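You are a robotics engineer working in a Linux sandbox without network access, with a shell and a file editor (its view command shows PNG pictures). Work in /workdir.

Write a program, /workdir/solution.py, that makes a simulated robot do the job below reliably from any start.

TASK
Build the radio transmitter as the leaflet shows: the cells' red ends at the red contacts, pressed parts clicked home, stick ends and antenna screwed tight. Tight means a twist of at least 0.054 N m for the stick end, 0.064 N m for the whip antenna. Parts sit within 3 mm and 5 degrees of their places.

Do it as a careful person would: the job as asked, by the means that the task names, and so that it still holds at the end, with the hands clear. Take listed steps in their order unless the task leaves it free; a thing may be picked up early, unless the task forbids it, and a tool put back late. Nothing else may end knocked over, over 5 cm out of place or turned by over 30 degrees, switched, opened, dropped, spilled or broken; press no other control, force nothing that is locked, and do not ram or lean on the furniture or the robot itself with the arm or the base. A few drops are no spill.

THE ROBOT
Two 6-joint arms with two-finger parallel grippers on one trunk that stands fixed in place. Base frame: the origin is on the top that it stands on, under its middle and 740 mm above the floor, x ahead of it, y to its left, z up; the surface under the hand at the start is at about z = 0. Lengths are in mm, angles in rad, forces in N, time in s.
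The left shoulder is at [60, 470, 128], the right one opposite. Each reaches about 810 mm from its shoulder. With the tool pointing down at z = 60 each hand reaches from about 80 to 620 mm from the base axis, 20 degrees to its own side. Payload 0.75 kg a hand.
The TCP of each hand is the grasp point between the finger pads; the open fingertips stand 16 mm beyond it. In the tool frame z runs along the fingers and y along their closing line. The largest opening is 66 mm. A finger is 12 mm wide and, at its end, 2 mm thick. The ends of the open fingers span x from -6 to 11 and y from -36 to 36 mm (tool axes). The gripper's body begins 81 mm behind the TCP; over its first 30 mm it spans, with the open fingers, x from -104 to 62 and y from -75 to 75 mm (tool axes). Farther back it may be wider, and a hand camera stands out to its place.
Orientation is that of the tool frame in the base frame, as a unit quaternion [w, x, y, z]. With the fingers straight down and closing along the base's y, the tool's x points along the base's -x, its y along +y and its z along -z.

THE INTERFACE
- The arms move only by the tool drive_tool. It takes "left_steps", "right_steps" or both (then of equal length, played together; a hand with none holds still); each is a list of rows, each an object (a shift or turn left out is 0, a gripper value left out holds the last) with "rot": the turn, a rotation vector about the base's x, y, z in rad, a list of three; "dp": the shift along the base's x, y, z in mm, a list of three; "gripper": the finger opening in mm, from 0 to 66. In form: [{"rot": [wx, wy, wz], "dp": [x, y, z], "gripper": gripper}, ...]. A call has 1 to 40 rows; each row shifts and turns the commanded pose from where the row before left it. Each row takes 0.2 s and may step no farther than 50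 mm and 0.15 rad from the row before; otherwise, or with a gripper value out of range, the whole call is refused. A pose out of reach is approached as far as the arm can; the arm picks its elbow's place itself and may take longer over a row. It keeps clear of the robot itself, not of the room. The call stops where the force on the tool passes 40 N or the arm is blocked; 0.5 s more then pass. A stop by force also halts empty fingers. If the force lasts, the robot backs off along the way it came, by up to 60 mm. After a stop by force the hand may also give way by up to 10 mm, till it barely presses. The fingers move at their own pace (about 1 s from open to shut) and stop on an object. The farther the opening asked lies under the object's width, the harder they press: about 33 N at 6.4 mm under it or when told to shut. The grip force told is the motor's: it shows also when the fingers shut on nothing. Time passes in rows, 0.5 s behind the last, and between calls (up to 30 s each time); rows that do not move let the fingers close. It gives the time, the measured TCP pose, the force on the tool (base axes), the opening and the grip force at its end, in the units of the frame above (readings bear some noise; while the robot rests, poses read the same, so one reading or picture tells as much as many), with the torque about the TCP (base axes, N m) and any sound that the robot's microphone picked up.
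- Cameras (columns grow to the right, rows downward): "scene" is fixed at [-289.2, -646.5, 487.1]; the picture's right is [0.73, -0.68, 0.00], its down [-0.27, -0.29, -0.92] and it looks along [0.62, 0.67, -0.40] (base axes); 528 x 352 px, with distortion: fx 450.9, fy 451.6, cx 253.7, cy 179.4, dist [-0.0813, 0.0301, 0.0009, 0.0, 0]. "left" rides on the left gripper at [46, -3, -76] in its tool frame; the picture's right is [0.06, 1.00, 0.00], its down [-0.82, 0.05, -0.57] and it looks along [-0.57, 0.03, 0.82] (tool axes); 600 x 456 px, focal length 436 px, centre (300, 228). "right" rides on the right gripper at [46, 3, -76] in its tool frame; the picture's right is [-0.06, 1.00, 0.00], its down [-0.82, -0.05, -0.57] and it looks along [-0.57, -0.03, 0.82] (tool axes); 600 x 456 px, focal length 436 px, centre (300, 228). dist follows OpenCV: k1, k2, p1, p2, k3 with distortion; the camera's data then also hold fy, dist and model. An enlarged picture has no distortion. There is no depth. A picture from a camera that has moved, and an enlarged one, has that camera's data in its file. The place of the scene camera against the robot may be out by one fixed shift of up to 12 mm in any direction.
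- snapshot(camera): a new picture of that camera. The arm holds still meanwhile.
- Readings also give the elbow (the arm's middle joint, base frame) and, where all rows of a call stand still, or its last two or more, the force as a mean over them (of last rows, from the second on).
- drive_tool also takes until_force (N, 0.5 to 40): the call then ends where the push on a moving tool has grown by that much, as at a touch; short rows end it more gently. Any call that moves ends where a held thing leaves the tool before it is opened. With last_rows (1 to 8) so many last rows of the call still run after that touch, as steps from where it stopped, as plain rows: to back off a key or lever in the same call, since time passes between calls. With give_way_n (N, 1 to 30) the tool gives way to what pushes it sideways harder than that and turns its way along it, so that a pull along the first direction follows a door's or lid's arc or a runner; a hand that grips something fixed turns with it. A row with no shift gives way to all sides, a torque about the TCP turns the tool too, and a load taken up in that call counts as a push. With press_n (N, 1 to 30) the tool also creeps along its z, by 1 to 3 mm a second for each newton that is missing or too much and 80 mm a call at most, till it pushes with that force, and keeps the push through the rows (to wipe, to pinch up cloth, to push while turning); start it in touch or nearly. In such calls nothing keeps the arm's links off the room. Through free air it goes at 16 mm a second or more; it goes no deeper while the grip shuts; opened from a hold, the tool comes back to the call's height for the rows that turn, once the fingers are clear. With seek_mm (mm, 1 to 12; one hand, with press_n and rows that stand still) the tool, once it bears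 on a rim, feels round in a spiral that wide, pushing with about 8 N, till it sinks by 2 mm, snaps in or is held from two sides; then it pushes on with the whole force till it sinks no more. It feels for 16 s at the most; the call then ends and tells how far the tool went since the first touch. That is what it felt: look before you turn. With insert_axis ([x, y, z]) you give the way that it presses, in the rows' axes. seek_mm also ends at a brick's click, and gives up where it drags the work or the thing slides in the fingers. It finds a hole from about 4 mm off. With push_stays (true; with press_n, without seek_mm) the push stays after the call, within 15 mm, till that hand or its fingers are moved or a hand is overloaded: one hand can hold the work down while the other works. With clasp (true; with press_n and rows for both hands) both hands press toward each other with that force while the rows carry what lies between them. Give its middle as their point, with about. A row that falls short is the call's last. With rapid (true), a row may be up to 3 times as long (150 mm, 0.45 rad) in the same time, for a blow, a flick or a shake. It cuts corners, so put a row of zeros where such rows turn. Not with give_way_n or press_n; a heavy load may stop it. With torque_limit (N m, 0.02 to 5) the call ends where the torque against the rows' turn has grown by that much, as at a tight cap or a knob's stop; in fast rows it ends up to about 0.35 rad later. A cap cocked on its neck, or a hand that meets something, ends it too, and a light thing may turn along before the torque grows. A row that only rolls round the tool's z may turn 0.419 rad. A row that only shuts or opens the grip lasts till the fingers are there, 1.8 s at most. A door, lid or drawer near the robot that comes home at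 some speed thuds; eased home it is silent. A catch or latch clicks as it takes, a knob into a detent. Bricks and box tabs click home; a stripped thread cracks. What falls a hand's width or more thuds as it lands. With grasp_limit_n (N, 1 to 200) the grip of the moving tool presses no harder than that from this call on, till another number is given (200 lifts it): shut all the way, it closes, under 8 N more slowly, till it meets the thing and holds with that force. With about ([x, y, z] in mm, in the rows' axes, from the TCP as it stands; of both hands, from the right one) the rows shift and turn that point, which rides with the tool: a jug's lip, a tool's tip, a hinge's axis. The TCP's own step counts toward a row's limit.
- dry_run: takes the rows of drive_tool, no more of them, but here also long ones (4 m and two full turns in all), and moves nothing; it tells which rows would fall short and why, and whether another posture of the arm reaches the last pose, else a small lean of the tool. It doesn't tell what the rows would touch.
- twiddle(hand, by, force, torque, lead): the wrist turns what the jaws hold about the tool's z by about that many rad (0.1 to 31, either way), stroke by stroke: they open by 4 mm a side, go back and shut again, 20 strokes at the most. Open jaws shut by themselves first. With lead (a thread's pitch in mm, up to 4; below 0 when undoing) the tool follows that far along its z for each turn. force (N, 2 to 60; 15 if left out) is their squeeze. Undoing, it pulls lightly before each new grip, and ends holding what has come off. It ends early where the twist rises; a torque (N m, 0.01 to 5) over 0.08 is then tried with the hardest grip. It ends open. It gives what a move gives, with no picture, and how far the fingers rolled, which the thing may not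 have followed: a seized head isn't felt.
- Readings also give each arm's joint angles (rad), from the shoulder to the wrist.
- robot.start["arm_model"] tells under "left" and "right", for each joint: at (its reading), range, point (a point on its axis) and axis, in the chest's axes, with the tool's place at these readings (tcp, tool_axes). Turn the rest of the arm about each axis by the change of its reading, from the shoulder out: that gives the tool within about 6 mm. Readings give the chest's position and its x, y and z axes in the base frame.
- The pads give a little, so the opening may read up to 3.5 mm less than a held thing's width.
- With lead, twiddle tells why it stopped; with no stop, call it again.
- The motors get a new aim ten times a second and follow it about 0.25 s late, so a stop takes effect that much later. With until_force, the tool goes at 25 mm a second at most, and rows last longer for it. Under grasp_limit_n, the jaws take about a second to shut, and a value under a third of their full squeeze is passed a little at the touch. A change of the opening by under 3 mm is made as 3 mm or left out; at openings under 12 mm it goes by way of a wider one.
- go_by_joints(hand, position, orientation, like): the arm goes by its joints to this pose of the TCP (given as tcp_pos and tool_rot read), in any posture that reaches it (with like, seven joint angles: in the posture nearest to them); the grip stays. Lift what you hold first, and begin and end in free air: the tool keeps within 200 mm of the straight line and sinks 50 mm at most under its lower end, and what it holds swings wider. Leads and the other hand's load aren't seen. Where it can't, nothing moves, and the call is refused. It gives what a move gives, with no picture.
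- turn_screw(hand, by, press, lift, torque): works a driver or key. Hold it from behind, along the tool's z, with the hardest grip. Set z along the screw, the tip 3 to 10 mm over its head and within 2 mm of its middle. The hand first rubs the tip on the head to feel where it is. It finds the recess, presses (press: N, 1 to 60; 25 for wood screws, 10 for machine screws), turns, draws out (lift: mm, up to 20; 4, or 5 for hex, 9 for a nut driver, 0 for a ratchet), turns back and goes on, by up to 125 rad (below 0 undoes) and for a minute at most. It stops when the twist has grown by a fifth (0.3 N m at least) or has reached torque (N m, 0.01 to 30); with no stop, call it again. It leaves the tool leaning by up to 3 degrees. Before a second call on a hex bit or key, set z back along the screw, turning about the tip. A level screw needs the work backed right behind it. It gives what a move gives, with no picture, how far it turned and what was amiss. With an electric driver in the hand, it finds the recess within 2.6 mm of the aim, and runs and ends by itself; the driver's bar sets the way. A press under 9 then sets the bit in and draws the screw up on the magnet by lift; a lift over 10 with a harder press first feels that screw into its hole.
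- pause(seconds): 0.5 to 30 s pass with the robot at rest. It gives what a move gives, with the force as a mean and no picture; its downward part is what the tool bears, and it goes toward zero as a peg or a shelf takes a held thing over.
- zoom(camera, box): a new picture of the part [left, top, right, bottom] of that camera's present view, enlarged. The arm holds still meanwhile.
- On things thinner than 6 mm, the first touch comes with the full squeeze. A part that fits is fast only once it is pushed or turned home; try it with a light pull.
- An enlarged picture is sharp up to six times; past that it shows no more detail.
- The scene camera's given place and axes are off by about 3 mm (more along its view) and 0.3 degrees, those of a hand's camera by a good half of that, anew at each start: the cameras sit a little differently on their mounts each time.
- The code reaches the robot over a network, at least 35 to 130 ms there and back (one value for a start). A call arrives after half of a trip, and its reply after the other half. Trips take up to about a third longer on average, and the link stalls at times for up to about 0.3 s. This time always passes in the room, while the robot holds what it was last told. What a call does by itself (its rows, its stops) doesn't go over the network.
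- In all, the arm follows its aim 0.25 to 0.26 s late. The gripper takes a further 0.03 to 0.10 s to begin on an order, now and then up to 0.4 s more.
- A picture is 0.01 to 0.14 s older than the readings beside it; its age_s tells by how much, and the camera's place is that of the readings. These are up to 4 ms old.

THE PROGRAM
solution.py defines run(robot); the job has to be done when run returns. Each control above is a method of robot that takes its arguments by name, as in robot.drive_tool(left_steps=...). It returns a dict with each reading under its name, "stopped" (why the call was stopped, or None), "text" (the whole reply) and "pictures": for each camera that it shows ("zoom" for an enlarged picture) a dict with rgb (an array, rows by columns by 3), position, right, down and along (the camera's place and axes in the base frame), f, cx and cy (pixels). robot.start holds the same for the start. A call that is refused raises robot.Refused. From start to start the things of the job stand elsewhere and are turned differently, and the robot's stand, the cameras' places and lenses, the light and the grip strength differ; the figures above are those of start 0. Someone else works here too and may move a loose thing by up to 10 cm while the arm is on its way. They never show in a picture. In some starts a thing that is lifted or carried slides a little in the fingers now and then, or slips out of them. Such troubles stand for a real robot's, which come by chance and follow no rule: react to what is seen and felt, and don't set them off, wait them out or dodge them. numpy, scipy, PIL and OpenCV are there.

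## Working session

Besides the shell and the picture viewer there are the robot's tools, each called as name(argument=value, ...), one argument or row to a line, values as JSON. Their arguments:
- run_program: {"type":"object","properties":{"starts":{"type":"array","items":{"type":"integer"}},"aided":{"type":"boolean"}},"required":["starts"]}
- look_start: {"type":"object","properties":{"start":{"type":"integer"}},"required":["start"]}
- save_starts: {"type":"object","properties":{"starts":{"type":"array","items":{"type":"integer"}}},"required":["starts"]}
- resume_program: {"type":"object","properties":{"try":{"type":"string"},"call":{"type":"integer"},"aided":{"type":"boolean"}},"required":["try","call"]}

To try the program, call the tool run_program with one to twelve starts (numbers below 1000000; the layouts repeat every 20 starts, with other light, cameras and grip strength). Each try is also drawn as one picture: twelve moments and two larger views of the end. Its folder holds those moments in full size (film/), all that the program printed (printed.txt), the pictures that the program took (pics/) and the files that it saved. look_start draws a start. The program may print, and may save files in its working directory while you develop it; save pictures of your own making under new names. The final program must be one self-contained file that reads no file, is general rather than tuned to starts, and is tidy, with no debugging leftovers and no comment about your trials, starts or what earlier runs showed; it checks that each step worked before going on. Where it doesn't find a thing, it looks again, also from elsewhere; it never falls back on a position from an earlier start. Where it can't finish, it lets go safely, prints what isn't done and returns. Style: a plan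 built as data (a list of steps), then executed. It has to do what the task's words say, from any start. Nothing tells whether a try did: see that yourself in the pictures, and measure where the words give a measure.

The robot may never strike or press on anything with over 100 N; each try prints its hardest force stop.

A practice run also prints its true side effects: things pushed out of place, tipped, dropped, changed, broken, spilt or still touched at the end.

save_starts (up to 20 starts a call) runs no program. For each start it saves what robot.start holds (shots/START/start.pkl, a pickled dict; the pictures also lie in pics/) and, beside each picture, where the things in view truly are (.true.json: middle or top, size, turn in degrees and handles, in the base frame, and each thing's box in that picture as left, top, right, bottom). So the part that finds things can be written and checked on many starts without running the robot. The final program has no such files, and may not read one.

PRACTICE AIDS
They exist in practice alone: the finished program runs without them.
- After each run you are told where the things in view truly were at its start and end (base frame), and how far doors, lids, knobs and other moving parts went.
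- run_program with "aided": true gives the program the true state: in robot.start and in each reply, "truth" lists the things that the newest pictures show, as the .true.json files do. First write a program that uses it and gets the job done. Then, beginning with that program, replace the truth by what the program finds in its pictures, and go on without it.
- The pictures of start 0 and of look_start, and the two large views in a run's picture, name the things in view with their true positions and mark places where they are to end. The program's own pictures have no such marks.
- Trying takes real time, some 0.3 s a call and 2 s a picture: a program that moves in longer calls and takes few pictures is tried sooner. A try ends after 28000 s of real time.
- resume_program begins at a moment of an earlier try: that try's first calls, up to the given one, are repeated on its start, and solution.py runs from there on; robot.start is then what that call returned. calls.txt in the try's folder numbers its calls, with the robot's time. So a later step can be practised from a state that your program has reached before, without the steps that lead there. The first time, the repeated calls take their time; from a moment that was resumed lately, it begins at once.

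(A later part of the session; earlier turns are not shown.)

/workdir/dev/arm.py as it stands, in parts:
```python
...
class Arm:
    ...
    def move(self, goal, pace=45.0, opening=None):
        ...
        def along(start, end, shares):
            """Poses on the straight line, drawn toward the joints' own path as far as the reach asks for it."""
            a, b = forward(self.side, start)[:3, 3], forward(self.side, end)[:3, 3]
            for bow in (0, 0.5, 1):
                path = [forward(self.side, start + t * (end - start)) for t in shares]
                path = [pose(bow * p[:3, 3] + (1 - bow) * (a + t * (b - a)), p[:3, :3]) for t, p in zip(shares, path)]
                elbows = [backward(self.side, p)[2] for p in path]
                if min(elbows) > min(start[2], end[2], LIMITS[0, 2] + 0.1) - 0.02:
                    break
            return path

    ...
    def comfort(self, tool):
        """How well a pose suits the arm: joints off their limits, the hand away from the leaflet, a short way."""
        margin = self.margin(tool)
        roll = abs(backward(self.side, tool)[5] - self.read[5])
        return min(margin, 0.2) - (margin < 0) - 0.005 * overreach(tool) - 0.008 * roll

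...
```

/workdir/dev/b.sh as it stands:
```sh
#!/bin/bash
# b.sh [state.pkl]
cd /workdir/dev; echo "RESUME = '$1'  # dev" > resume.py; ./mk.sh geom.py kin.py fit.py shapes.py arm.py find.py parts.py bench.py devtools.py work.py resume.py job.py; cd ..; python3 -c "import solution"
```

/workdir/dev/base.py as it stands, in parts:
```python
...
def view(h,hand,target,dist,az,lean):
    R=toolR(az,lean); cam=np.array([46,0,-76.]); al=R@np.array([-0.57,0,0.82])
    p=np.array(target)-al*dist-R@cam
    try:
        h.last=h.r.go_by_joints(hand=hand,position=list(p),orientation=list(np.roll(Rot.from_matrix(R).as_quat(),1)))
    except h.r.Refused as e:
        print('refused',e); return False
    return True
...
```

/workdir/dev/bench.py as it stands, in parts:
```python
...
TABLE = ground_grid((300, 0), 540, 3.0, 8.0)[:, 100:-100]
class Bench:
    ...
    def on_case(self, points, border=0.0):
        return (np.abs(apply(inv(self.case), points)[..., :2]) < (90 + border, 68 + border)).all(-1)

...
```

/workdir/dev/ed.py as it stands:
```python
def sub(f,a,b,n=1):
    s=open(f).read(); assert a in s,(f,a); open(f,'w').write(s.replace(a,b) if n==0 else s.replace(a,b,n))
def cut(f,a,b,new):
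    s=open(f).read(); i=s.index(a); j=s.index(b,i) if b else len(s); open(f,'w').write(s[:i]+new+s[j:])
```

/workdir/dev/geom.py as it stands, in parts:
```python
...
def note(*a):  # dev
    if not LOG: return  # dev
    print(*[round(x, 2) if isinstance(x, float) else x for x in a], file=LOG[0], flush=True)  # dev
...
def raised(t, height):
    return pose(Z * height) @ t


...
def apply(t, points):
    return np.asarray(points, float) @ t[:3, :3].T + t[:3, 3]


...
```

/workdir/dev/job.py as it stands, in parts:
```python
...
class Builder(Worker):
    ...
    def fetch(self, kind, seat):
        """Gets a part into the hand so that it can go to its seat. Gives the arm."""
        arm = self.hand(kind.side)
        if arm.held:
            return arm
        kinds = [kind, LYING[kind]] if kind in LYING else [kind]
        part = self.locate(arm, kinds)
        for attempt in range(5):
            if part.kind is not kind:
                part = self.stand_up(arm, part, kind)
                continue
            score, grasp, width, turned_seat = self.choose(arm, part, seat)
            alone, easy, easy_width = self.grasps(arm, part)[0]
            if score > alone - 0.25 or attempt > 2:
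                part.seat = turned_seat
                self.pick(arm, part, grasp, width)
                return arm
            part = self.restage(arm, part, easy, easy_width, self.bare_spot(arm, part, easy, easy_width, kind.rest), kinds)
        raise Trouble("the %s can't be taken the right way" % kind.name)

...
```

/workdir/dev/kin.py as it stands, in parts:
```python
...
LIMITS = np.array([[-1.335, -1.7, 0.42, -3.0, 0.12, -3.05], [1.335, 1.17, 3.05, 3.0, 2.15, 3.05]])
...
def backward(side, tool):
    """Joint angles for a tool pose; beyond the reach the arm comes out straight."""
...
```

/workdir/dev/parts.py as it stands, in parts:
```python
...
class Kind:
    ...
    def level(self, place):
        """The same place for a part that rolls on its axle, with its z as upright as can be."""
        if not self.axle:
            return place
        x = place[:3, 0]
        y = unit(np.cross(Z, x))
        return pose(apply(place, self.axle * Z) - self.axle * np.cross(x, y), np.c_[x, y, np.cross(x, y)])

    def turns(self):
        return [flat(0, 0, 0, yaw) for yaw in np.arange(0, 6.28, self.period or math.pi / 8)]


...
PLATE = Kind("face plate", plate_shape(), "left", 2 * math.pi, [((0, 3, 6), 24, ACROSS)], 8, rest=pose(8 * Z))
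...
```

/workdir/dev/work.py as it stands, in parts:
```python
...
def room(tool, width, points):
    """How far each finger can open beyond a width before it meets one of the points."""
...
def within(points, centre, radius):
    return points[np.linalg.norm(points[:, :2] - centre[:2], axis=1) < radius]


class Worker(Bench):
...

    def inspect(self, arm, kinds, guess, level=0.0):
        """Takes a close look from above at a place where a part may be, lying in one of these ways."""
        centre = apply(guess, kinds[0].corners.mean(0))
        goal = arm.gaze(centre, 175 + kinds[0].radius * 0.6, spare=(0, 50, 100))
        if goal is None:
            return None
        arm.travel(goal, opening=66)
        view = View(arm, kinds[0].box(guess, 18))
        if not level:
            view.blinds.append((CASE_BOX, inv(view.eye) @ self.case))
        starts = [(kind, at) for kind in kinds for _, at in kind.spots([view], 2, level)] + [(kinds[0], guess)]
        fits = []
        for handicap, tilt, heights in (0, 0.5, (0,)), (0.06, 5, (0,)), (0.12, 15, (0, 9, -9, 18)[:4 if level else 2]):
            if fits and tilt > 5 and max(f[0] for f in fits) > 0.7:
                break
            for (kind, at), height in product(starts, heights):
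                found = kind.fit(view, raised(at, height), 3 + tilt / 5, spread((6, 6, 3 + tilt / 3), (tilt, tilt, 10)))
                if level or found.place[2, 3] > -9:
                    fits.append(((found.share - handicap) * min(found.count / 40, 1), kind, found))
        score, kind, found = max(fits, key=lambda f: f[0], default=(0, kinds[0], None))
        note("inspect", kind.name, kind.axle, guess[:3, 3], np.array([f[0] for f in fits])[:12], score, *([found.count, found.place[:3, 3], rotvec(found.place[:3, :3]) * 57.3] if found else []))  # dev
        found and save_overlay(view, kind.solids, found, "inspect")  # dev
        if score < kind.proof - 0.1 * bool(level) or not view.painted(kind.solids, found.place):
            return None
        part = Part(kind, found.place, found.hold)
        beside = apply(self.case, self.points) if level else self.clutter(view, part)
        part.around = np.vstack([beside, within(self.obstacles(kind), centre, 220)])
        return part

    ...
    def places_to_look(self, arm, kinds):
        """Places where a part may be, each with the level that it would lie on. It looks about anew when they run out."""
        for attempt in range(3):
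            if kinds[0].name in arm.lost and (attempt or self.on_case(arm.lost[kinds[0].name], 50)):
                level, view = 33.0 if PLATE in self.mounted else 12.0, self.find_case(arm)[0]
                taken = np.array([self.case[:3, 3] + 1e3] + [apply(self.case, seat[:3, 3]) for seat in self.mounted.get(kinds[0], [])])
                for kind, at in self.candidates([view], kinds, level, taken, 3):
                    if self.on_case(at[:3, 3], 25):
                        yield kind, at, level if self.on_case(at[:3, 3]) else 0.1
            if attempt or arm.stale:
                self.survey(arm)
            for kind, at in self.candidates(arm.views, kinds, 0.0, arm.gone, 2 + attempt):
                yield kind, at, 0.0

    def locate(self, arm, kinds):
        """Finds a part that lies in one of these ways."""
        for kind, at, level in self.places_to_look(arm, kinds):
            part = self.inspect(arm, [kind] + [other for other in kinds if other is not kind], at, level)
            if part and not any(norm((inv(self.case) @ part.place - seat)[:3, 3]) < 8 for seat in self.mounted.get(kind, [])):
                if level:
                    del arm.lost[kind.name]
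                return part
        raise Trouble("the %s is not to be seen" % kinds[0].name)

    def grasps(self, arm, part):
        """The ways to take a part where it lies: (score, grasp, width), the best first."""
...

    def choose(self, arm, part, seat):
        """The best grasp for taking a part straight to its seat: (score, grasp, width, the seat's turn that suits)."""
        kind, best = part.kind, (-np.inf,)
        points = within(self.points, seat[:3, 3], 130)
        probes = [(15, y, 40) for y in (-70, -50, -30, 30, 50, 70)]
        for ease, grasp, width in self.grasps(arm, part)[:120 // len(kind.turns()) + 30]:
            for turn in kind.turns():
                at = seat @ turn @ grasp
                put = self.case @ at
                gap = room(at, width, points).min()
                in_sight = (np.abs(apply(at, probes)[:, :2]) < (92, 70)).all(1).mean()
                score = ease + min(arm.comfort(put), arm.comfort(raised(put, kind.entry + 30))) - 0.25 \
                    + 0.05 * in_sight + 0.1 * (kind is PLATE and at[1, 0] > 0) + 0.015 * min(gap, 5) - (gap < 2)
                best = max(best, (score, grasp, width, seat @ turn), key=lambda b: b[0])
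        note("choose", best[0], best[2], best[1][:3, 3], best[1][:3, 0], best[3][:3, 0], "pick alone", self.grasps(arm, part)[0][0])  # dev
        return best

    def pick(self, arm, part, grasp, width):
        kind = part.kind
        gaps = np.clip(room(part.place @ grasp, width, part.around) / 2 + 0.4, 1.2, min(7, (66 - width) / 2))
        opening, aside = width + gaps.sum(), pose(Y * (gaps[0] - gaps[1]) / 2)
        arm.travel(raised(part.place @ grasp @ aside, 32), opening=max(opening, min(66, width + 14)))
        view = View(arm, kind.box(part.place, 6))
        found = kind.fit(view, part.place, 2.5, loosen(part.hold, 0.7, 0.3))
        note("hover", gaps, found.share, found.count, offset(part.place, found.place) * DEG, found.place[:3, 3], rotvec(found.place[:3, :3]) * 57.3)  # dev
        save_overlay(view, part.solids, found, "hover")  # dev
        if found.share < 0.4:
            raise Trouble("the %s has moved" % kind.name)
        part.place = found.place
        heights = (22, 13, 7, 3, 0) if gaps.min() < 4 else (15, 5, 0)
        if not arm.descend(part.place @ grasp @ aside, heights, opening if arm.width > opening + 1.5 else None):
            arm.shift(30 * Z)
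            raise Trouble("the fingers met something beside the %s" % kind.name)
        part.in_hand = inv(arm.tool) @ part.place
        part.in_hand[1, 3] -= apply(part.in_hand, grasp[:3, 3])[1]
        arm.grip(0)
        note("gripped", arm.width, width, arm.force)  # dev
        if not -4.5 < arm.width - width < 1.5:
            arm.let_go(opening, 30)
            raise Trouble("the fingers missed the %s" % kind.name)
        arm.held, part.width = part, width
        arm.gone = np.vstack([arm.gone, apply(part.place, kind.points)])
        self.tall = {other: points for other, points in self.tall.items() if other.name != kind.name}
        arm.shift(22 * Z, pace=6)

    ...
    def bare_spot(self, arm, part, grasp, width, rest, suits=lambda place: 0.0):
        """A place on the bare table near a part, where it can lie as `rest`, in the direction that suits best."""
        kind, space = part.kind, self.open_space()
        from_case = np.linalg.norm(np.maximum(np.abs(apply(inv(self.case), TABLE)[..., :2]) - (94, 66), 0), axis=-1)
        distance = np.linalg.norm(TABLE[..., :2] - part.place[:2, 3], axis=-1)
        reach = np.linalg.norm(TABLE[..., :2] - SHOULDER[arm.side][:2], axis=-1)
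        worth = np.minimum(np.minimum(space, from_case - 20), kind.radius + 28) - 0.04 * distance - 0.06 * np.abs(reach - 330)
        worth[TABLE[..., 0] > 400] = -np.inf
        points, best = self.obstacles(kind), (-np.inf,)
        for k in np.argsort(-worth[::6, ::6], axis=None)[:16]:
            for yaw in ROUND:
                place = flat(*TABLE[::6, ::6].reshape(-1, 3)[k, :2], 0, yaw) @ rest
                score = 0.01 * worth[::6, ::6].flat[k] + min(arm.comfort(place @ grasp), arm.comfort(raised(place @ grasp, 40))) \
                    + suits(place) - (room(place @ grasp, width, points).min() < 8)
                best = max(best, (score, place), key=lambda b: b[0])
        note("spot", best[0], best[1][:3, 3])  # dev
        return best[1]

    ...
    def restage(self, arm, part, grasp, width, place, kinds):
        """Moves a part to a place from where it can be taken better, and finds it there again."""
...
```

```bash
cd /workdir; dev/S.sh 033_start43 | head -8 | cut -c1-3000; grep -n -A70 "===== second cell" runs/033_start43/log.txt | grep -v -E "down|press|pic " | cut -c1-220 | head -60
```

```text
## /workdir/runs/033_start43

look round with the left hand r0 c0 s0: 
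look round with the right hand r30 c1 s29.6: {align right [-9.55 -2.47 -0.] [-0.7 -0.45] 0.83 [-0. -0.28 0.11 1.73 0} 
set the case within reach r58 c3 s64.4: {case ease -80.41 [336.78 18.84 0.15] -110.91} {case goal 255.0 -20.0 180.01 28.99 21.0} H(7. 7.|0.85) {case ease 21.83 [252.89 -19.06 0.04] 179.3} 
first cell r103 c6 s113.7: I(0.99 @159,-269,-1) C(0.33/0.28) H(7. 2.63|0.87) h0.71 h0.67 P0.06* set0.73(0.7,1°) 
second cell r142 c9 s157.4: I(0.9 @201,-175,5) C(-0.3/0.23) {spot 0.54 [114. -180. 0.]} H(7. 3.18|0.82) I(1.0 @115,-177,-1) C(-0.98/0.22) {spot 0.7 [114. -180. 0.]} H(7. 7.|0.99) I(1.0 @115,-179,-1) C(-0.97/0.23) {spot 0.7 [114. -180. 0.]} H(7. 7.|0.98) I(1.0 @114,-181,-1) C(-0.98/0.22) H(7. 7.|0.98) <right right hand out of reach, approached as far as the arm can: row 6 (row 6: the arm would meet the rob> <right right hand out of reach, approached as far as the arm can: row 1 (row 1: the arm would meet the rob> {travel short right None [31.46 75.35 -32.01 0.16 -0.18 -1.02]} !!second cell the right hand was held up on its way!! <right right hand out of reach, approached as far as the arm can: row 2 (row 2: the arm would meet the rob> <right right hand out of reach, approached as far as the arm can: row 1 (row 1: the arm would meet the rob> {case ease 21.39 [252.13 -19.94 -0.06] 179.22} <right right hand out of reach, approached as far as the arm can: row 10 (row 10: the arm would meet the r> <right right hand out of reach, approached as far as the arm can: row 1 (row 1: the arm would meet the rob> {travel short right None [-5.49 57.46 -41.13 0.04 -0.04 0.01]} !!second cell the right hand was held up on its way!! <right right hand out of reach, approached as far as the arm can: row 1 (row 1: the arm would meet the rob> {spot 0.72 [114. -180. 0.]} {case ease 21.06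 [251.82 -19.22 -0.02] 179.34} I(1.0 @115,-181,-1) C(-0.97/0.23) {spot 0.65 [96. -252. 0.]} H(7. 7.|0.99) I(1.0 @97,-253,-1) C(-0.93/0.28) {spot 0.69 [96. -252. 0.]} H(7. 7.|0.97) I(1.0 @97,-252,-1) C(-0.93/0.27) {spot 0.69 [96. -252. 0.]} H(7. 7.|0.96) I(1.0 @97,-249,-1) C(-0.94/0.27) H(7. 7.|0.98) <right right hand out of reach, approached as far as the arm can: row 6 (row 6: the arm would meet the rob> <right right hand out of reach, approached as far as the arm can: row 1 (row 1: the arm would meet the rob> {travel short right None [34.21 97.54 -31.59 0.15 -0.17 -0.96]} !!second cell the right hand was held up on its way!! <right right hand out of reach, approached as far as the arm can: row 1 (row 1: the arm would meet the rob> <right right hand out of reach, approached as far as the arm can: row 1 (row 1: the arm would meet the rob> {spot 0.69 [96. -252. 0.]} {case ease 21.45 [252.14 -20.15 0.11] 179.23} I(0.99 @96,-251,-1) C(-0.93/0.27) {spot 0.67 [114. -162. 0.]} H(7. 7.|0.99) I(1.0 @116,-164,-1) C(-0.99/0.21) {spot 0.69 [114. -162. 0.]} H(7. 7.|0.99) I(1.0 @115,-160,-1) C(-1.0/0.2) {spot 0.69 [114. -162. 0.]} H(7. 7.|0.98) I(1.0 @114,-161,-1) C(-1.0/0.2) H(7. 7.|0.97) <right right hand out of reach, approached as far as the arm can: row 6 (row 6: the arm would meet the rob> <right right hand out of reach, approached as far as the arm can: row 1 (row 1: the arm would meet the rob> {travel short right None [32.28 70.77 -30.96 0.15 -0.19 -1.05]} !!second cell the right hand was held up on its way!! <right right hand out of reach, approached as far as the arm can: row 1 (row 1: the ar
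radio module r588 c31 s614.5: I(0.77 @191,294,6) C(0.36/0.35) H(4.3 7.|0.98) h0.93 h0.98 P4.55 h0.88 s0.71[-0.87, 3.02] h0.98 P-1.08* set0.76(1.1,0°) 
93:===== second cell real 142 cpu 9 sim 157.4
94-STATE 4 call 131
95-candidates 0.0 [(0.86, 9, array([ 201., -175.]))]
96-inspect cell 9 [ 200.75 -174.63    3.  ] [0.88 0.2  0.9  0.86 0.16 0.84] 0.9 112 [ 200.55 -175.46    5.27] [-0.04  0.05 76.62]
98-   painted [0.96 0.91]
99-choose -0.3 17.7 [-6.87 -0.   18.76] [0.97 0.   0.25] [1. 0. 0.] pick alone 0.23
100-spot 0.54 [ 114. -180.    0.]
101-hover [7.   3.18] 0.82 131 [-0.29  0.11  0.59 -0.33  0.08 -0.06] [ 200.27 -175.35    5.87] [-0.27  0.34 76.56]
108-gripped 16.6 17.7 [0.1 0.8 4.3]
111-   SAID right stopped in row 9 (right hand): the force on the tool changed by as much as was asked; the commanded pose now lies on the row's line, as far along as t
113-inspect cell 9 [ 114.99 -177.53    0.  ] [1.   0.15 1.   0.94 0.14 0.94] 1.0 108 [ 115.49 -176.79   -1.02] [  0.01   0.04 -22.72]
115-   painted [1.   0.96]
116-choose -0.98 17.7 [ 7.05  0.   20.24] [ 0.97  0.   -0.25] [1. 0. 0.] pick alone 0.22
117-spot 0.7 [ 114. -180.    0.]
118-hover [7. 7.] 0.99 156 [-0.18  0.3   0.93  0.22  0.52 -0.05] [ 115.31 -176.48   -0.09] [  0.12   0.6  -22.77]
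123-gripped 16.6 17.7 [0.2 1.6 5.2]
126-   SAID right stopped in row 10 (right hand): the force on the tool changed by as much as was asked; the commanded pose now lies on the row's line, as far along as 
128-inspect cell 9 [ 115.9  -176.82    0.  ] [1.   0.06 1.   0.94 0.12 0.94] 1.0 108 [ 115.15 -179.21   -1.05] [  0.01   0.03 -21.76]
130-   painted [1.   0.95]
131-choose -0.97 17.7 [ 7.05  0.   20.24] [ 0.97  0.   -0.25] [1. 0. 0.] pick alone 0.23
132-spot 0.7 [ 114. -180.    0.]
133-hover [7. 7.] 0.98 152 [-0.27  0.51  0.97  0.17  0.44 -0.05] [ 114.89 -178.69   -0.07] [  0.1    0.5  -21.81]
138-gripped 16.6 17.7 [-0.3 -0.3  4. ]
141-   SAID right stopped in row 10 (right hand): the force on the tool changed by as much as was asked; the commanded pose now lies on the row's line, as far along as 
143-inspect cell 9 [ 114.69 -178.85    0.  ] [1.   0.15 1.   0.94 0.13 0.94] 1.0 107 [ 113.66 -180.71   -1.34] [  0.01   0.03 -22.26]
145-   painted [1.   0.96]
146-choose -0.98 17.7 [ 7.05  0.   20.24] [ 0.97  0.   -0.25] [1. 0. 0.] pick alone 0.22
147-hover [7. 7.] 0.98 151 [-0.05  0.72  1.29  0.22  0.54 -0.02] [ 113.61 -179.99   -0.05] [  0.12   0.61 -22.28]
152-gripped 16.6 17.7 [-1.  -0.9  2.2]
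153-   SAID right right hand out of reach, approached as far as the arm can: row 6 (row 6: the arm would meet the robot's body; short by 7.0 mm and 0.087 rad)
154-   SAID right right hand out of reach, approached as far as the arm can: row 1 (row 1: the arm would meet the robot's body; short by 24.0 mm and 0.262 rad)
155-travel short right None [ 31.46  75.35 -32.01   0.16  -0.18  -1.02]
156-TROUBLE second cell the right hand was held up on its way
157-   SAID right right hand out of reach, approached as far as the arm can: row 2 (row 2: the arm would meet the robot's body; short by 4.0 mm and 0.0 rad)
158-   SAID right right hand out of reach, approached as far as the arm can: row 1 (row 1: the arm would meet the robot's body; short by 17.0 mm and 0.0 rad)
159-case? left 0.47 0.79 321 [252.13 -19.94  -0.06] 179.22
160-case ease 21.39 [252.13 -19.94  -0.06] 179.22
161-   SAID right right hand out of reach, approached as far as the arm can: row 10 (row 10: the arm would meet the robot's body; short by 17.0 mm and 0.017 rad)
162-   SAID right right hand out of reach, approached as far as the arm can: row 1 (row 1: the arm would meet the robot's body; short by 24.0 mm and 0.017 rad)
163-travel short right None [ -5.49  57.46 -41.13   0.04  -0.04   0.01]
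```

```bash
cd /workdir/dev; cat ed.py; python3 - <<'E'
from ed import *
sub('arm.py','''                elbows = [backward(self.side, p)[2] for p in path]
                if min(elbows) > min(start[2], end[2], LIMITS[0, 2] + 0.1) - 0.02:
                    break
''','''                waists, _, elbows = np.array([backward(self.side, p)[:3] for p in path]).T
                if elbows.min() > min(start[2], end[2], LIMITS[0, 2] + 0.1) - 0.02 \\
                        and np.abs(waists).max() < max(abs(start[0]), abs(end[0]), LIMITS[1, 0]) + 0.005:
                    break
''')
cut('work.py','    def choose(self','    def pick(self','''    def fitting(self, arm, kind, seat, grasp, width):
        """How well a grasp serves at the seat, and the turn of the seat with which it serves best."""
        points, options = within(self.points, seat[:3, 3], 130), []
        probes = [(15, y, 40) for y in (-70, -50, -30, 30, 50, 70)]
        for turn in kind.turns():
            at = seat @ turn @ grasp
            put, gap = self.case @ at, room(at, width, points).min()
            in_sight = (np.abs(apply(at, probes)[:, :2]) < (92, 70)).all(1).mean()
            options.append((min(arm.comfort(put), arm.comfort(raised(put, kind.entry + 30))) - 0.25 + 0.05 * in_sight
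                            + 0.1 * (kind is PLATE and at[1, 0] > 0) + 0.015 * min(gap, 5) - (gap < 2), seat @ turn))
        return max(options, key=lambda o: o[0])

    def choose(self, arm, part, seat):
        """The best grasp for taking a part straight to its seat: (score, grasp, width, the seat's turn that suits)."""
        options = []
        for ease, grasp, width in self.grasps(arm, part)[:120 // len(part.kind.turns()) + 30]:
            score, turned_seat = self.fitting(arm, part.kind, seat, grasp, width)
            options.append((ease + score, grasp, width, turned_seat))
        best = max(options, key=lambda o: o[0])  # dev
        note("choose", best[0], best[2], best[1][:3, 3], best[1][:3, 0], best[3][:3, 0], "pick alone", self.grasps(arm, part)[0][0])  # dev
        return max(options, key=lambda o: o[0])

''')
sub('job.py','''            if score > alone - 0.25 or attempt > 2:
''','''            if score > (alone - 0.25 if attempt < 2 else min(alone - 0.25, -0.6)):
''')
sub('job.py','''            part = self.restage(arm, part, easy, easy_width, self.bare_spot(arm, part, easy, easy_width, kind.rest), kinds)
''','''            serving = sorted(((self.fitting(arm, kind, seat, *way)[0], way[0]) for way in kind.grasps()),
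                             key=lambda s: -s[0])[:6]
            place = self.bare_spot(arm, part, easy, easy_width, kind.rest,
                                   lambda at: max(score + arm.comfort(at @ grasp) for score, grasp in serving))
            part = self.restage(arm, part, easy, easy_width, place, kinds)
''')
sub('work.py','''        worth[TABLE[..., 0] > 400] = -np.inf
''','''        worth[(TABLE[..., 0] < 130) | (TABLE[..., 0] > 400)] = -np.inf
''')
# the level of a part at the case
sub('work.py','''    def inspect(self, arm, kinds, guess, level=0.0):
        """Takes a close look from above at a place where a part may be, lying in one of these ways."""
''','''    def inspect(self, arm, kinds, guess, level=0.0, at_case=False):
        """Takes a close look from above at a place where a part may be, lying in one of these ways on that level."""
''')
sub('work.py','''        if not level:
            view.blinds''','''        if not at_case:
            view.blinds''')
sub('work.py','[:4 if level else 2]','[:4 if at_case else 2]')
sub('work.py','if level or found.place[2, 3] > -9','if at_case or found.place[2, 3] > -9')
sub('work.py','kind.proof - 0.1 * bool(level)','kind.proof - 0.1 * at_case')
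sub('work.py','apply(self.case, self.points) if level else','apply(self.case, self.points) if at_case else')
sub('work.py','''        """Places where a part may be, each with the level that it would lie on. It looks about anew when they run out."""
''','''        """Places where a part may be: (its way of lying, its place, the level under it, whether that is at the case).

        It looks about anew when they run out.
        """
''')
sub('work.py','yield kind, at, level if self.on_case(at[:3, 3]) else 0.1','yield kind, at, level * self.on_case(at[:3, 3]), True')
sub('work.py','yield kind, at, 0.0','yield kind, at, 0.0, False')
sub('work.py','for kind, at, level in self.places_to_look','for kind, at, level, at_case in self.places_to_look')
sub('work.py','other is not kind], at, level)','other is not kind], at, level, at_case)')
sub('work.py','''                if level:
                    del arm''','''                if at_case:
                    del arm''')
E
./b.sh; nproc; free -g | head -2
```

```text
def sub(f,a,b,n=1):
    s=open(f).read(); assert a in s,(f,a); open(f,'w').write(s.replace(a,b) if n==0 else s.replace(a,b,n))
def cut(f,a,b,new):
    s=open(f).read(); i=s.index(a); j=s.index(b,i) if b else len(s); open(f,'w').write(s[:i]+new+s[j:])
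2
               total        used        free      shared  buff/cache   available
Mem:               3           0           3           0           0           3
```

run_program(
  starts=[44,45,46,47,48,49],
)

```text
start 44: the program did not end by itself; ended at 288 s after 213 calls; force stops 0; side effects: none; picture: runs/035_start44/film.png
truly, at the start (base frame, mm): transmitter case middle [346.0, 99.0, 22.0], turned -88.0 degrees; red gimbal middle [377.0, -127.0, 28.0], turned 87.0 degrees; blue gimbal middle [402.0, -213.0, 28.0], turned -93.0 degrees; face plate middle [398.0, 345.0, 19.0], turned -86.0 degrees; screen middle [274.0, 374.0, 12.0], turned -119.0 degrees; radio module middle [290.0, 288.0, 14.0], turned -86.0 degrees; stick end middle [298.0, -106.0, 11.0], turned -2.0 degrees; trim knob middle [285.0, -162.0, 13.0], turned -40.0 degrees; stick end middle [359.0, -200.0, 11.0], turned 85.0 degrees; trim knob middle [423.0, -153.0, 13.0], turned 73.0 degrees; round cell middle [222.0, -363.0, 9.0], turned -180.0 degrees; whip antenna middle [399.0, -279.0, 40.0], turned -93.0 degrees; gimbal tray middle [333.0, -196.0, 8.0], turned -93.0 degrees; face plate tray middle [362.0, 343.0, 7.0], turned -86.0 degrees; transmitter leaflet middle [620.0, 109.0, 133.0], turned -90.0 degrees
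truly, at the end (base frame, mm): transmitter case middle [244.0, -2.0, 22.0], turned -180.0 degrees; red gimbal middle [377.0, -127.0, 28.0], turned 87.0 degrees; blue gimbal middle [402.0, -213.0, 28.0], turned -93.0 degrees; face plate middle [398.0, 345.0, 19.0], turned -86.0 degrees; screen middle [274.0, 374.0, 12.0], turned -119.0 degrees; radio module middle [290.0, 288.0, 14.0], turned -86.0 degrees; stick end middle [298.0, -106.0, 11.0], turned -2.0 degrees; trim knob middle [285.0, -162.0, 13.0], turned -40.0 degrees; round cell middle [144.0, -122.0, 9.0], turned -113.0 degrees; stick end middle [359.0, -200.0, 11.0], turned 85.0 degrees; trim knob middle [423.0, -153.0, 13.0], turned 73.0 degrees; round cell middle [222.0, -363.0, 9.0], turned -180.0 degrees; whip antenna middle [399.0, -279.0, 40.0], turned -93.0 degrees; gimbal tray middle [333.0, -196.0, 8.0], turned -93.0 degrees; face plate tray middle [362.0, 343.0, 7.0], turned -86.0 degrees; transmitter leaflet middle [620.0, 109.0, 133.0], turned -90.0 degrees
set the case within reach: the case can't be brought within reach

start 45: the simulator could not run this start; take another

start 46: the program ran to its end; ended at 1386 s after 939 calls; force stops 0; side effects: none; picture: runs/035_start46/film.png
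truly, at the start (base frame, mm): transmitter case middle [342.0, 9.0, 22.0], turned -104.0 degrees; red gimbal middle [362.0, -174.0, 28.0], turned -88.0 degrees; blue gimbal middle [315.0, -329.0, 28.0], turned -89.0 degrees; face plate middle [357.0, 364.0, 20.0], turned -96.0 degrees; screen middle [240.0, 323.0, 12.0], turned -90.0 degrees; radio module middle [282.0, 197.0, 14.0], turned -23.0 degrees; stick end middle [319.0, -163.0, 11.0], turned -95.0 degrees; stick end middle [335.0, -254.0, 11.0], turned 151.0 degrees; trim knob middle [394.0, -372.0, 8.0], turned -38.0 degrees; whip antenna middle [366.0, -319.0, 40.0], turned -89.0 degrees; transmitter leaflet middle [566.0, 62.0, 133.0], turned -88.0 degrees; gimbal tray middle [294.0, -241.0, 8.0], turned -88.0 degrees; face plate tray middle [318.0, 277.0, 7.0], turned -90.0 degrees
truly, at the end (base frame, mm): transmitter case middle [261.0, -27.0, 22.0], turned 178.0 degrees; red gimbal middle [310.0, -48.0, 28.0], turned 88.0 degrees; blue gimbal middle [210.0, -45.0, 28.0], turned 87.0 degrees; face plate middle [261.0, -27.0, 36.0], turned 178.0 degrees; screen middle [262.0, 9.0, 39.0], turned -2.0 degrees; stick end middle [210.0, -45.0, 52.0], turned -71.0 degrees; trim knob middle [185.0, -78.0, 43.0], turned -140.0 degrees; stick end middle [310.0, -48.0, 52.0], turned -49.0 degrees; trim knob middle [333.0, -83.0, 43.0], turned -30.0 degrees; whip antenna middle [259.0, -80.0, 71.0], turned 172.0 degrees; face plate tray middle [318.0, 277.0, 7.0], turned -90.0 degrees; gimbal tray middle [291.0, -244.0, 8.0], turned -90.0 degrees
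blue gimbal: the case is not where it was
the transmitter is built

start 47: the program did not end by itself; ended at 397 s after 375 calls; force stops 0; side effects: none; picture: runs/035_start47/film.png
truly, at the start (base frame, mm): transmitter case middle [298.0, 8.0, 22.0], turned 177.0 degrees; red gimbal middle [392.0, -164.0, 28.0], turned 91.0 degrees; blue gimbal middle [411.0, -242.0, 28.0], turned -178.0 degrees; face plate middle [309.0, 299.0, 19.0], turned -76.0 degrees; screen middle [187.0, 316.0, 12.0], turned -76.0 degrees; radio module middle [211.0, 224.0, 14.0], turned -76.0 degrees; stick end middle [290.0, -112.0, 6.0], turned 102.0 degrees; trim knob middle [418.0, -290.0, 13.0], turned 84.0 degrees; round cell middle [168.0, -146.0, 9.0], turned 60.0 degrees; stick end middle [348.0, -161.0, 11.0], turned 3.0 degrees; trim knob middle [384.0, -373.0, 8.0], turned -125.0 degrees; round cell middle [224.0, -312.0, 14.0], turned -81.0 degrees; whip antenna middle [390.0, -325.0, 40.0], turned -90.0 degrees; transmitter leaflet middle [561.0, 2.0, 133.0], turned -91.0 degrees; gimbal tray middle [320.0, -245.0, 8.0], turned -90.0 degrees; face plate tray middle [274.0, 290.0, 7.0], turned -76.0 degrees
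truly, at the end (base frame, mm): transmitter case middle [257.0, -21.0, 22.0], turned -180.0 degrees; red gimbal middle [307.0, -41.0, 28.0], turned 90.0 degrees; blue gimbal middle [207.0, -41.0, 28.0], turned 1.0 degrees; face plate middle [309.0, 299.0, 19.0], turned -76.0 degrees; screen middle [187.0, 316.0, 12.0], turned -76.0 degrees; radio module middle [257.0, -37.0, 15.0], turned 0.0 degrees; stick end middle [290.0, -112.0, 6.0], turned 102.0 degrees; trim knob middle [419.0, -289.0, 13.0], turned 84.0 degrees; round cell middle [215.0, 16.0, 19.0], turned -179.0 degrees; stick end middle [349.0, -160.0, 11.0], turned 3.0 degrees; trim knob middle [384.0, -373.0, 8.0], turned -125.0 degrees; round cell middle [299.0, 17.0, 20.0], turned -180.0 degrees; whip antenna middle [391.0, -325.0, 40.0], turned -90.0 degrees; gimbal tray middle [321.0, -245.0, 8.0], turned -90.0 degrees; transmitter leaflet middle [561.0, 2.0, 133.0], turned -91.0 degrees; face plate tray middle [274.0, 290.0, 7.0], turned -76.0 degrees
first cell: the cell may not sit right
second cell: the cell may not sit right
blue gimbal: the blue gimbal can't be made out between the fingers

start 48: the simulator could not run this start; take another

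start 49: the simulator could not run this start; take another
```

```bash
cd /workdir; ls runs | tail -8; for s in 44 47; do tail -3 runs/035_start$s/printed.txt; tail -2 runs/035_start$s/calls.txt | cut -c1-200; done; dev/S.sh 035 | cut -c1-1800; dmesg 2>/dev/null | tail -5; cat /sys/fs/cgroup/memory.events 2>/dev/null
```

```text
033_start43
034_start3
035_start44
035_start45
035_start46
035_start47
035_start48
035_start49
set the case within reach: the case can't be brought within reach
212 287.4 s drive_tool
213 287.5 s snapshot
first cell: the cell may not sit right
second cell: the cell may not sit right
blue gimbal: the blue gimbal can't be made out between the fingers
374 397.4 s drive_tool
375 397.4 s snapshot
## /workdir/runs/035_start44

look round with the left hand r0 c0 s0: 
look round with the right hand r30 c1 s29.8: {align right [-0.41 -9.88 -0.02] [-0.92 0.57] 1.54 [0. -0.71 -0.61 2.55} 
set the case within reach r46 c3 s47.2: {case ease -163.45 [340.43 101.44 -0.09] -87.63} {case goal 240.0 5.0 180.01 10.71 12.0} H(7. 7.|0.8) {case ease -5.04 [228.25 9.65 -0.15] -177.79} {case goal 240.0 5.0 180.01 7.71 6.0} H(7. 7.|0.75) {case ease -7.22 [226.37 7.94 -0.23] -178.39} {case goal 240.0 5.0 180.01 7.71 6.0} H(7. 7.|0.73) {case ease -7.56 [225.97 11.66 -0.25] -177.66} {case goal 240.0 5.0 180.01 7.71 6.0} H(7. 7.|0.76) !!set the case within reach the case can't be brought within reach!! {case ease -11.29 [222.54 10.13 0.53] -178.25} {case goal 240.0 5.0 180.01 7.71 6.0} H(7. 7.|0.74) {case ease -7.88 [224.81 9.54 -0.24] -177.4}
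## /workdir/runs/035_start45

look round with the left hand r0 c0 s0: 
look round with the right hand r29 c1 s29.4: {align right [2.93 -3.85 -0.01] [-0.15 0.48] 0.77 [-0.04 0.3 -0.22 0.14} 
set the case within reach r62 c4 s60.1: {case ease -24.42 [284.71 14.89 -0.32] 88.8} {case goal 250.0 -20.0 180.01 27.79 15.0} H(7. 7.|0.67) {case ease 20.31 [252.17 -22.62 -0.13] 179.75} 
first cell r112 c7 s108.2: I(0.96 @171,-201,0) C(0.37/0.31) H(7. 7.|0.94) h0.62 h0.71 P-0.61* set0.82(1.6,1°) 
second cell r157 c9 s146.3: I(0.99 @171,-280,-2) C(0.32/0.36) H(7. 7.|0.99) h0.89 h0.78 P-0.16* set0.7(0.3,0°) 
radio module r207 c12 s186.3: I(0.77 @265,185,4) C(0.35/0.35) H(7. 7.|0.98) h0.86 h0.95 P-1.06* set0.9(1.1,0°) 
red gimbal r252 c15 s229.8: I(0.51 @240,-170,4) I(0.8 @240,-170,4) C(0.4/0.35) H(7. 7.|0.9) h0.76 h0.72 P-0.76 set0.79(1.1,1°) 
blue gimbal r310 c19 s288.4: I(0.89 @313,-165,4) C(0.35/0.36) H(7. 7.|0.8) h0.72 h0.69 P-0.69 set0.67(0.9,1°) 
face plate r342 c20 s322.7: I(0.99 @351,322,15) C(0.38/0.32) H(7. 7.|0.99) h0.91 h0.94 P0.23* set0.91(0.7,0°) 
screen r399 c23 s373.0: I(0.99 @188,290,5) C(0.37/0.35) H(5.28 7.|1.0) h0.93 h0.92 P-0.7* set0.98(1.2,2°) 
first trim knob r1063 c117 s415.3: I(0.8 @383,-207,4) C(0.32/0.27) H(7. 7.|0.63) h0.71 h0.72 P-1.05* set0.56(0.7,1°) 
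second trim knob r1117 c119 s469.2: I(0.79 @169,-335,2) C(0.35/0.36) H(7. 7.|0.83) <right right hand out of reach, approached as far as the arm can: row 1 (row 1: the arm would meet the rob> <right right hand out of reach, approached as far as the arm can: row 1 (row 1: the arm would meet the rob> <right right hand out of reach, approached as far as the arm can: row 1 (row 1: the arm would meet the rob> !!second trim knob the fingers missed the trim knob!! {case ease 22.23 [251.79 -22.8 0.23] 179.64} I(0.39 @400,-171,2) I(0.79 @169,-335,1) C(0.35/0.36) H(7. 7.|0.73) h0.65 h0.68 P0.27* set0.78(0.4,1°) 
first stick end r1199 c122 s545.4:
## /workdir/runs/035_start46

look round with the left hand r0 c0 s0: 
look round with the right hand r28 c1 s32.0: {align right [21.98 -0.44 -0.01] [1.21 1.41] 0.52 [-0. 0.13 -0.2 -2.07 } 
set the case within reach r62 c4 s65.2: {case ease -78.27 [339.94 9.41 -0.07] -103.61} {case goal 255.0 -20.0 180.01 28.99 33.0} H(7. 7.|0.84) {case ease 19.27 [257.6 -19.13 -0.07] -179.17} 
first cell r112 c7 s116.5: I(0.89 @192,-191,7) C(0.39/0.34) H(7. 7.|0.65) h0.77 h0.74 P0.49* set0.72(1.1,0°) 
second cell r163 c9 s159.3: I(0.92 @242,-332,6) C(0.03/0.26) H(1.2 1.2|0.75) h0.84 h0.72 P-0.06* set0.77(2.1,1°) 
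radio module r218 c12 s203.3: I(0.76 @279,196,4) C(0.36/0.36) H(6.11 4.36|0.99) h0.92 h0.99 h0.76 h1.0 P-1.72* set0.93(0.8,1°) 
red gimbal r273 c15 s258.1: I(0.87 @363,-171,5) C(0.38/0.33) H(7. 7.|0.78) h0.8 h0.66 P-1.11 set0.75(1.0,1°) 
blue gimbal r321 c17 s312.2: I(0.85 @319,-327,6) C(0.34/0.36) H(7. 7.|0.91) h0.81 s0.52[-0.94, 0.63] h0.7 s0.38[0.11, -0.35] !!blue gimbal the case is not where it was!! {case ease 28.1 [255.33 -20.92 -0.03] -178.06} h0.78 h0.7 P-0.86 set0.66(0.9,0°) 
face plate r386 c19 s377.4: I(0.99 @353,365,15) C(0.39/0.29) H(7. 7.|0.97) h0.8 h0.84 P0.75* set0.96(0.9,0°) 
screen r1078 c109 s448.9: I(0.99 @236,323,5) C(0.37/0.36) H(4. 4.|0.99) h0.87[-0.33, 0.15, -1.27, -0.31, 3.04, -0.13] h0.84 P-0.27* set0.74(0.8,4°) 
first trim knob r1128 c110 s500.0: I(0.76 @398,-369,2) C(0.2/0.15) H(7. 7.|0.62) h0.72 h0.79 P-1.01* set0.75(0.3,1°) 
second trim knob r1643 c188 s616.4: I(0.43 @369,-320,2) I(0.43 @372,-320,-7) I(0.86 @166,-359,1) C(0.35/0.36) H(7. 7.|0.84) h0.69 h0.7 P-0.09* set0.71(0.2,1°) 
first stick end r1695 c189 s669.8: I(0.91 @337,-254,3) {ends [0.107] [337.46 -253.68 4.89] 61.69} {lean grasp -10.0 -0.11} {spot 0.74 [312. -306. 0.]} H(7. 7.|0.81) I(0.92 @311,-306,3) {ends [0.277, 0.03] [309.77 -305.98 6.21] 89.91} {lean grasp 16.0 0.18} {spot 0.75 [312. -300.09 9.85]} H(7. 7.|0.98) I(0.74 @311,-310,4) C(0.42/0.36) H(7. 7.|0.81) h0.81 h0.8 P1.04 T(18.94 0.08) T(24.34 0.08) set0.7(0.4,0°) 
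second stick end r1936 c194 s912.3: I(0.94 @320,-164,3) {ends [0.278] [320.21 -163.56 6.24] -4.6} {lean grasp -10.0 0.18} {spot 0.72 [276. -252. 0.]} H(7. 7.|0.95) I(0.88 @275,-250,0) {ends [0.306, 0.004] [274.69 -250.54 5.58] 68.68} {lean grasp 16.0 0.18} {spot 0.75 [276. -246.09 9.85]} H(7. 7.|0.85) I(0.88 @274,-255,5) C(0.35/0.36) H(7. 7.|0.77) h0.78 h0.76 P-0.0 T(20.28 0.07) T(24.33 0.08) set0.79(0.5,0°) 
whip antenna r2622 c279 s1220.5: I(1.0 @368,-319,1) C(0.42/0.35) H(7. 7.|0.93) h0.95 h0.88 P1.99 T(18.94 0.06) T(20.29 0.06) T(21.64 0.25) set0.88(0.6,1°) 
end r2812 c283 s1385.6:
## /workdir/runs/035_start47

look round with the left hand r0 c0 s0: 
look round with the right hand r29 c1 s29.3: {align right [-6.4 -3.74 -0.] [-0.57 -0.2] 1.37 [-0. -0.25 0.28 0.48 -0} 
set the case within reach r63 c4 s61.1: {case ease -21.76 [297.97 7.87 0.14] 176.63} {case goal 255.0 -20.0 180.01 28.99 15.0} H(7. 7.|0.76) {case ease 20.3 [256.45 -20.94 0.1] -179.85} 
first cell r108 c6 s107.5: I(0.9 @223,-312,4) C(0.22/0.26) H(7. 1.64|0.87) h0.73 h0.82 h0.75 h0.72 P1.6* set0.85(3.2,1°) !!first cell the cell may not sit right!! {case ease 20.37 [256.38 -20.9 0.48] -179.85} set0.67(0.5,1°) 
second cell r170 c10 s160.3: I(1.0 @167,-145,-1) C(0.14/0.23) H(7. 7.|0.99) h0.86 h0.82 P0.17* set0.89(3.2,0°) !!second cell the cell may not sit right!! {case ease 20.39 [256.5 -20.84 0.56] -179.9} set0.73(0.2,0°) 
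radio module r235 c14 s219.0: I(0.78 @212,226,5) C(0.37/0.35) H(7. 7.|0.99) h0.88 h0.97 P-0.52* set0.9(1.4,0°) 
red gimbal r281 c17 s265.2: I(0.87 @392,-164,5) C(0.27/0.21) H(7. 4.07|0.88) h0.76 h0.69 P-1.19 s0.46[-0.19, -0.5] set0.77(0.9,1°) 
blue gimbal r330 c20 s319.2: I(0.85 @411,-241,5) C(0.26/0.23) H(6.96 7.|0.84) h0.3[-5.07, 0.03, 2.98, -0.75, -20.68, -0.46] !!blue gimbal the blue gimbal can't be made out between the fingers!! {case ease 27.07 [257.14 -19.87 0.38] 179.9} h0.43[0.4, -0.24, 8.15, -0.15, 3.35, -0.23] h0.47 h0.45 h0.57[-6.3, 0.36, 6.72, -1.0, -10.18, 1.21] h0.55 h0.65 P-1.25 set0.64(2.0,4°) 
face plate r410 c25 s390.0:
## /workdir/runs/035_start48

look round with the left hand r0 c0 s0: 
look round with the right hand r38 c2 s36.8: {align right [-20.64 4.42 0.02] [-0.73 -1.69] 0.68 [0. -0.2 0.32 2.28 1} 
set the case within reach r67 c4 s68.1: {case ease -55.32 [266.11 15.91 -0.63] -73.97} {case goal 245.0 -20.0 190.01 24.38 6.5906997} H(7. 7.|0.7) {case ease 22.76 [246.9 -21.16 0.2] -170.14} 
first cell r114 c7 s113.1: I(0.86 @224,-194,8) C(0.35/0.35) H(7. 7.|0.84) h0.74 h0.69 P-0.37* set0.59(0.3,0°) 
second cell r165 c10 s160.6: I(0.95 @105,-267,-2) C(0.07/0.12) H(7. 7.|0.86) <right right hand out of reach, approached as far as the arm can: row 1 (row 1: the arm would meet the rob> h0.79 h0.7 P-0.47* set0.86(0.3,1°) 
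radio module r218 c12 s199.9: I(0.79 @222,199,5) C(0.37/0.35) H(7. 7.|0.96) h0.93 h0.99 P-1.89* set0.93(0.8,1°) 
red gimbal r262 c15 s245.3: I(0.85 @367,-183,4) C(0.4/0.35) H(7. 7.|0.9) h0.78 h0.7 P-0.61 set0.79(1.2,1°) 
blue gimbal r307 c17 s290.3: I(0.86 @373,-254,4) C(0.28/0.27) H(7. 7.|0.82) h0.71 h0.61 P-0.83 set0.75(1.0,1°) 
face plate r338 c19 s327.4: I(1.0 @359,327,15) C(0.37/0.32) H(7. 7.|0.96) h0.87 h0.92 P-0.19* set0.93(0.3,0°) 
screen r392 c21 s376.4: I(1.0 @204,317,6) C(0.37/0.34) H(4. 4.|0.87) h0.86[-0.31, 0.08, -1.34, 0.08, 3.59, -0.03] h0.79 P-0.29* set0.66(0.8,4°) 
first trim knob r1057 c112 s415.8: I(0.84 @267,-189,4) C(0.41/0.36) H(7. 7.|0.73) h0.81 h0.84 P-1.04* set0.7(0.2,1°) 
second trim knob r1111 c114 s468.8: I(0.9 @201,-159,4) C(0.34/0.32) H(5.18 7.|0.78) h0.62 h0.64 P0.49* set0.8(0.4,1°) 
first stick end r1157 c116 s512.1: I(0.96 @253,-235,3) {ends [0.145, 0.022] [252.89 -235.3 5.39] 153.46} {lean grasp -10.0 0.13} {spot 0.73 [312. -288. 0.]} H(7. 7.|0.98) I(0.95 @313,-288,3) {ends [0.316, 0.143] [312.02 -288.07 3.25] -1.11} {lean grasp 16.0 0.18} {spot 0.76 [317.91 -288. 9.85]} H(7. 7.|0.69) I(0.64 @309,-287,11) C(0.43/0.36) H(7. 7.|0.66) h0.67[-2.57, -0.58, 3.71, 0.1, -3.8, -0.05] h0.71 h0.81 h0.77 P-0.01 T(21.64 0.08) set0.75(0.7,1°) 
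second stick end r1784 c201 s766.6: I(0.94 @226,-119,3) {ends [0.029, 0.182] [226.3 -119.29 0.] 6.37} {lean grasp -10.0 0.2} {spot 0.69 [312. -288. 0.]} H(7. 3.43|0.79) I(0.95 @313,-289,3) {ends [0.011, 0.244] [313.28 -289.11 4.88] 89.8} {lean grasp 16.0 0.2} {spot 0.76 [312. -282.09 9.85]} H(7. 7.|0.98) I(0.77 @313,-290,4) C(0.28/0.36) H(7. 7.|0.74) h0.86 h0.86 P0.4 T(18.92 0.01) T(20.27 0.14)
## /workdir/runs/035_start49

look round with the left hand r0 c0 s0: 
look round with the right hand r31 c1 s29.3: {align right [-1.49 4.46 0.] [0.18 -0.37] 1.35 [0. -0.1 -0.2 2.51 0.49 } 
set the case within reach r59 c4 s59.6: {case ease -33.63 [303.42 -13.87 -0.25] -4.89} {case goal 255.0 -20.0 180.01 28.99 18.0} H(7. 7.|0.85) {case ease 20.75 [255.1 -19.16 0.22] 179.86} 
first cell r105 c6 s106.5: I(0.98 @173,-343,0) C(0.41/0.36) H(7. 7.|0.87) h0.69 h0.68 P-0.93* set0.62(0.7,0°) 
second cell r155 c9 s156.1: I(1.0 @169,-209,0) C(-0.36/-0.08) {spot 0.88 [348. -432. 0.]} H(1.28 7.|0.89) I(0.98 @348,-432,0) C(0.33/0.36) H(7. 7.|0.99) h0.88 h0.78 P0.48* set0.84(3.0,1°) 
radio module r221 c12 s219.6: I(1.0 @180,240,5) C(0.37/0.36) H(7. 7.|0.98) h0.93 h0.68 P3.56 h0.92 h1.0 P-2.19* set0.93(0.9,1°) 
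red gimbal r285 c16 s282.3: I(0.85 @369,-162,6) C(0.38/0.33) H(7. 7.|0.75) h0.84[0.45, 0.18, 2.42, -0.41, 0.23, 0.63] h0.68 P-0.66 set0.78(1.1,0°) 
blue gimbal r323 c18 s330.0: I(0.88 @387,-240,6) C(0.32/0.27) H(7. 7.|0.83) h0.63 h0.61 P-0.67 set0.75(1.0,2°) 
face plate r365 c19 s369.9: I(0.98 @305,243,15) C(0.42/0.34) H(7. 7.|0.85) h0.91 h0.94 P0.4* set0.88(0.9,0°) 
screen r1050 c108 s432.2: I(1.0 @203,303,5) C(0.38/0.36) H(4. 4.|0.06) !!screen the screen has moved!! {case ease 27.12 [254.69 -22.3 0.84] -178.61} I(1.0 @193,252,5) C(0.38/0.36) H(4. 4.|0.98) h0.89 h0.79 P-1.2* set0.68(0.9,3°) 
first trim knob r1120 c111 s504.1: I(0.89 @226,-206,5) C(0.4/0.35) H(7. 7.|0.68) h0.82 h0.82 P-0.48* set0.63(0.9,0°) 
second trim knob r1592 c189 s557.3: I(0.8 @313,-181,6) C(0.35/0.36) H(7. 7.|0.78) h0.66 h0.64 P0.13* set0.77(0.3,1°) 
first stick end r1641 c191 s636.3: I(0.89 @324,-233,3) {ends [0.021, 0.046] [322.58 -234.5 2.45] 45.87} {lean grasp 8.81 -0.14} {spot 0.76 [330. -288. 0.]} H(7. 7.|0.67) I(0.87 @329,-288,3) {ends [0.203] [328.53 -288.2 5.95] 89.33} {lean grasp 16.0 0.18} {spot 0.76 [330. -282.09 9.85]} H(7. 7.|0.88) I(0.83 @328,-291,5) C(0.42/0.36) H(7. 7.|0.64) h0.86 h0.81 P1.53 <right stopped in row 7 (right hand): the held thing left the tool; the commanded pose is now the measured> !!first stick end the stick end slipped out of the fingers!! {case ease 39.64 [253.27 -28.82 0.13] 177.49} T(27.02 0.07) T(28.37 0.11) set0.87(0.2,0°) 
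second stick end r1892 c196 s894.9: I(0.59 @254,-49,43) C(0.32/0.36) H(7. 7.|0.25) !!second stick end the stick end has moved!! {case ease 39.76 [253.41 -28.69 0.28] 177.52} I(0.94 @306,-113,3) {ends [0.44, 0.005] [305.16 -113.39 0.] 10.62} {lean grasp -10.0 0.1} {spot 0.71 [330. -252. 0.]} H(1.2 1.2|0.95) !!second stick end the fingers met something beside the stick end!! {case ease 39.89 [253.44 -29.08 0.44] 177.54} I(0.95 @305,-113,3) {ends [0.444, 0.008] [305.03 -113.5 0.] 10.64} {lean grasp -10.0 0.1} {spot 0.71 [330. -252. 0.]} H(1.2 1.2|0.91) !!second stick end the fingers met something beside the stick end!! {case ease 39.92 [253.49 -28.95 0.49] 177.57}
```

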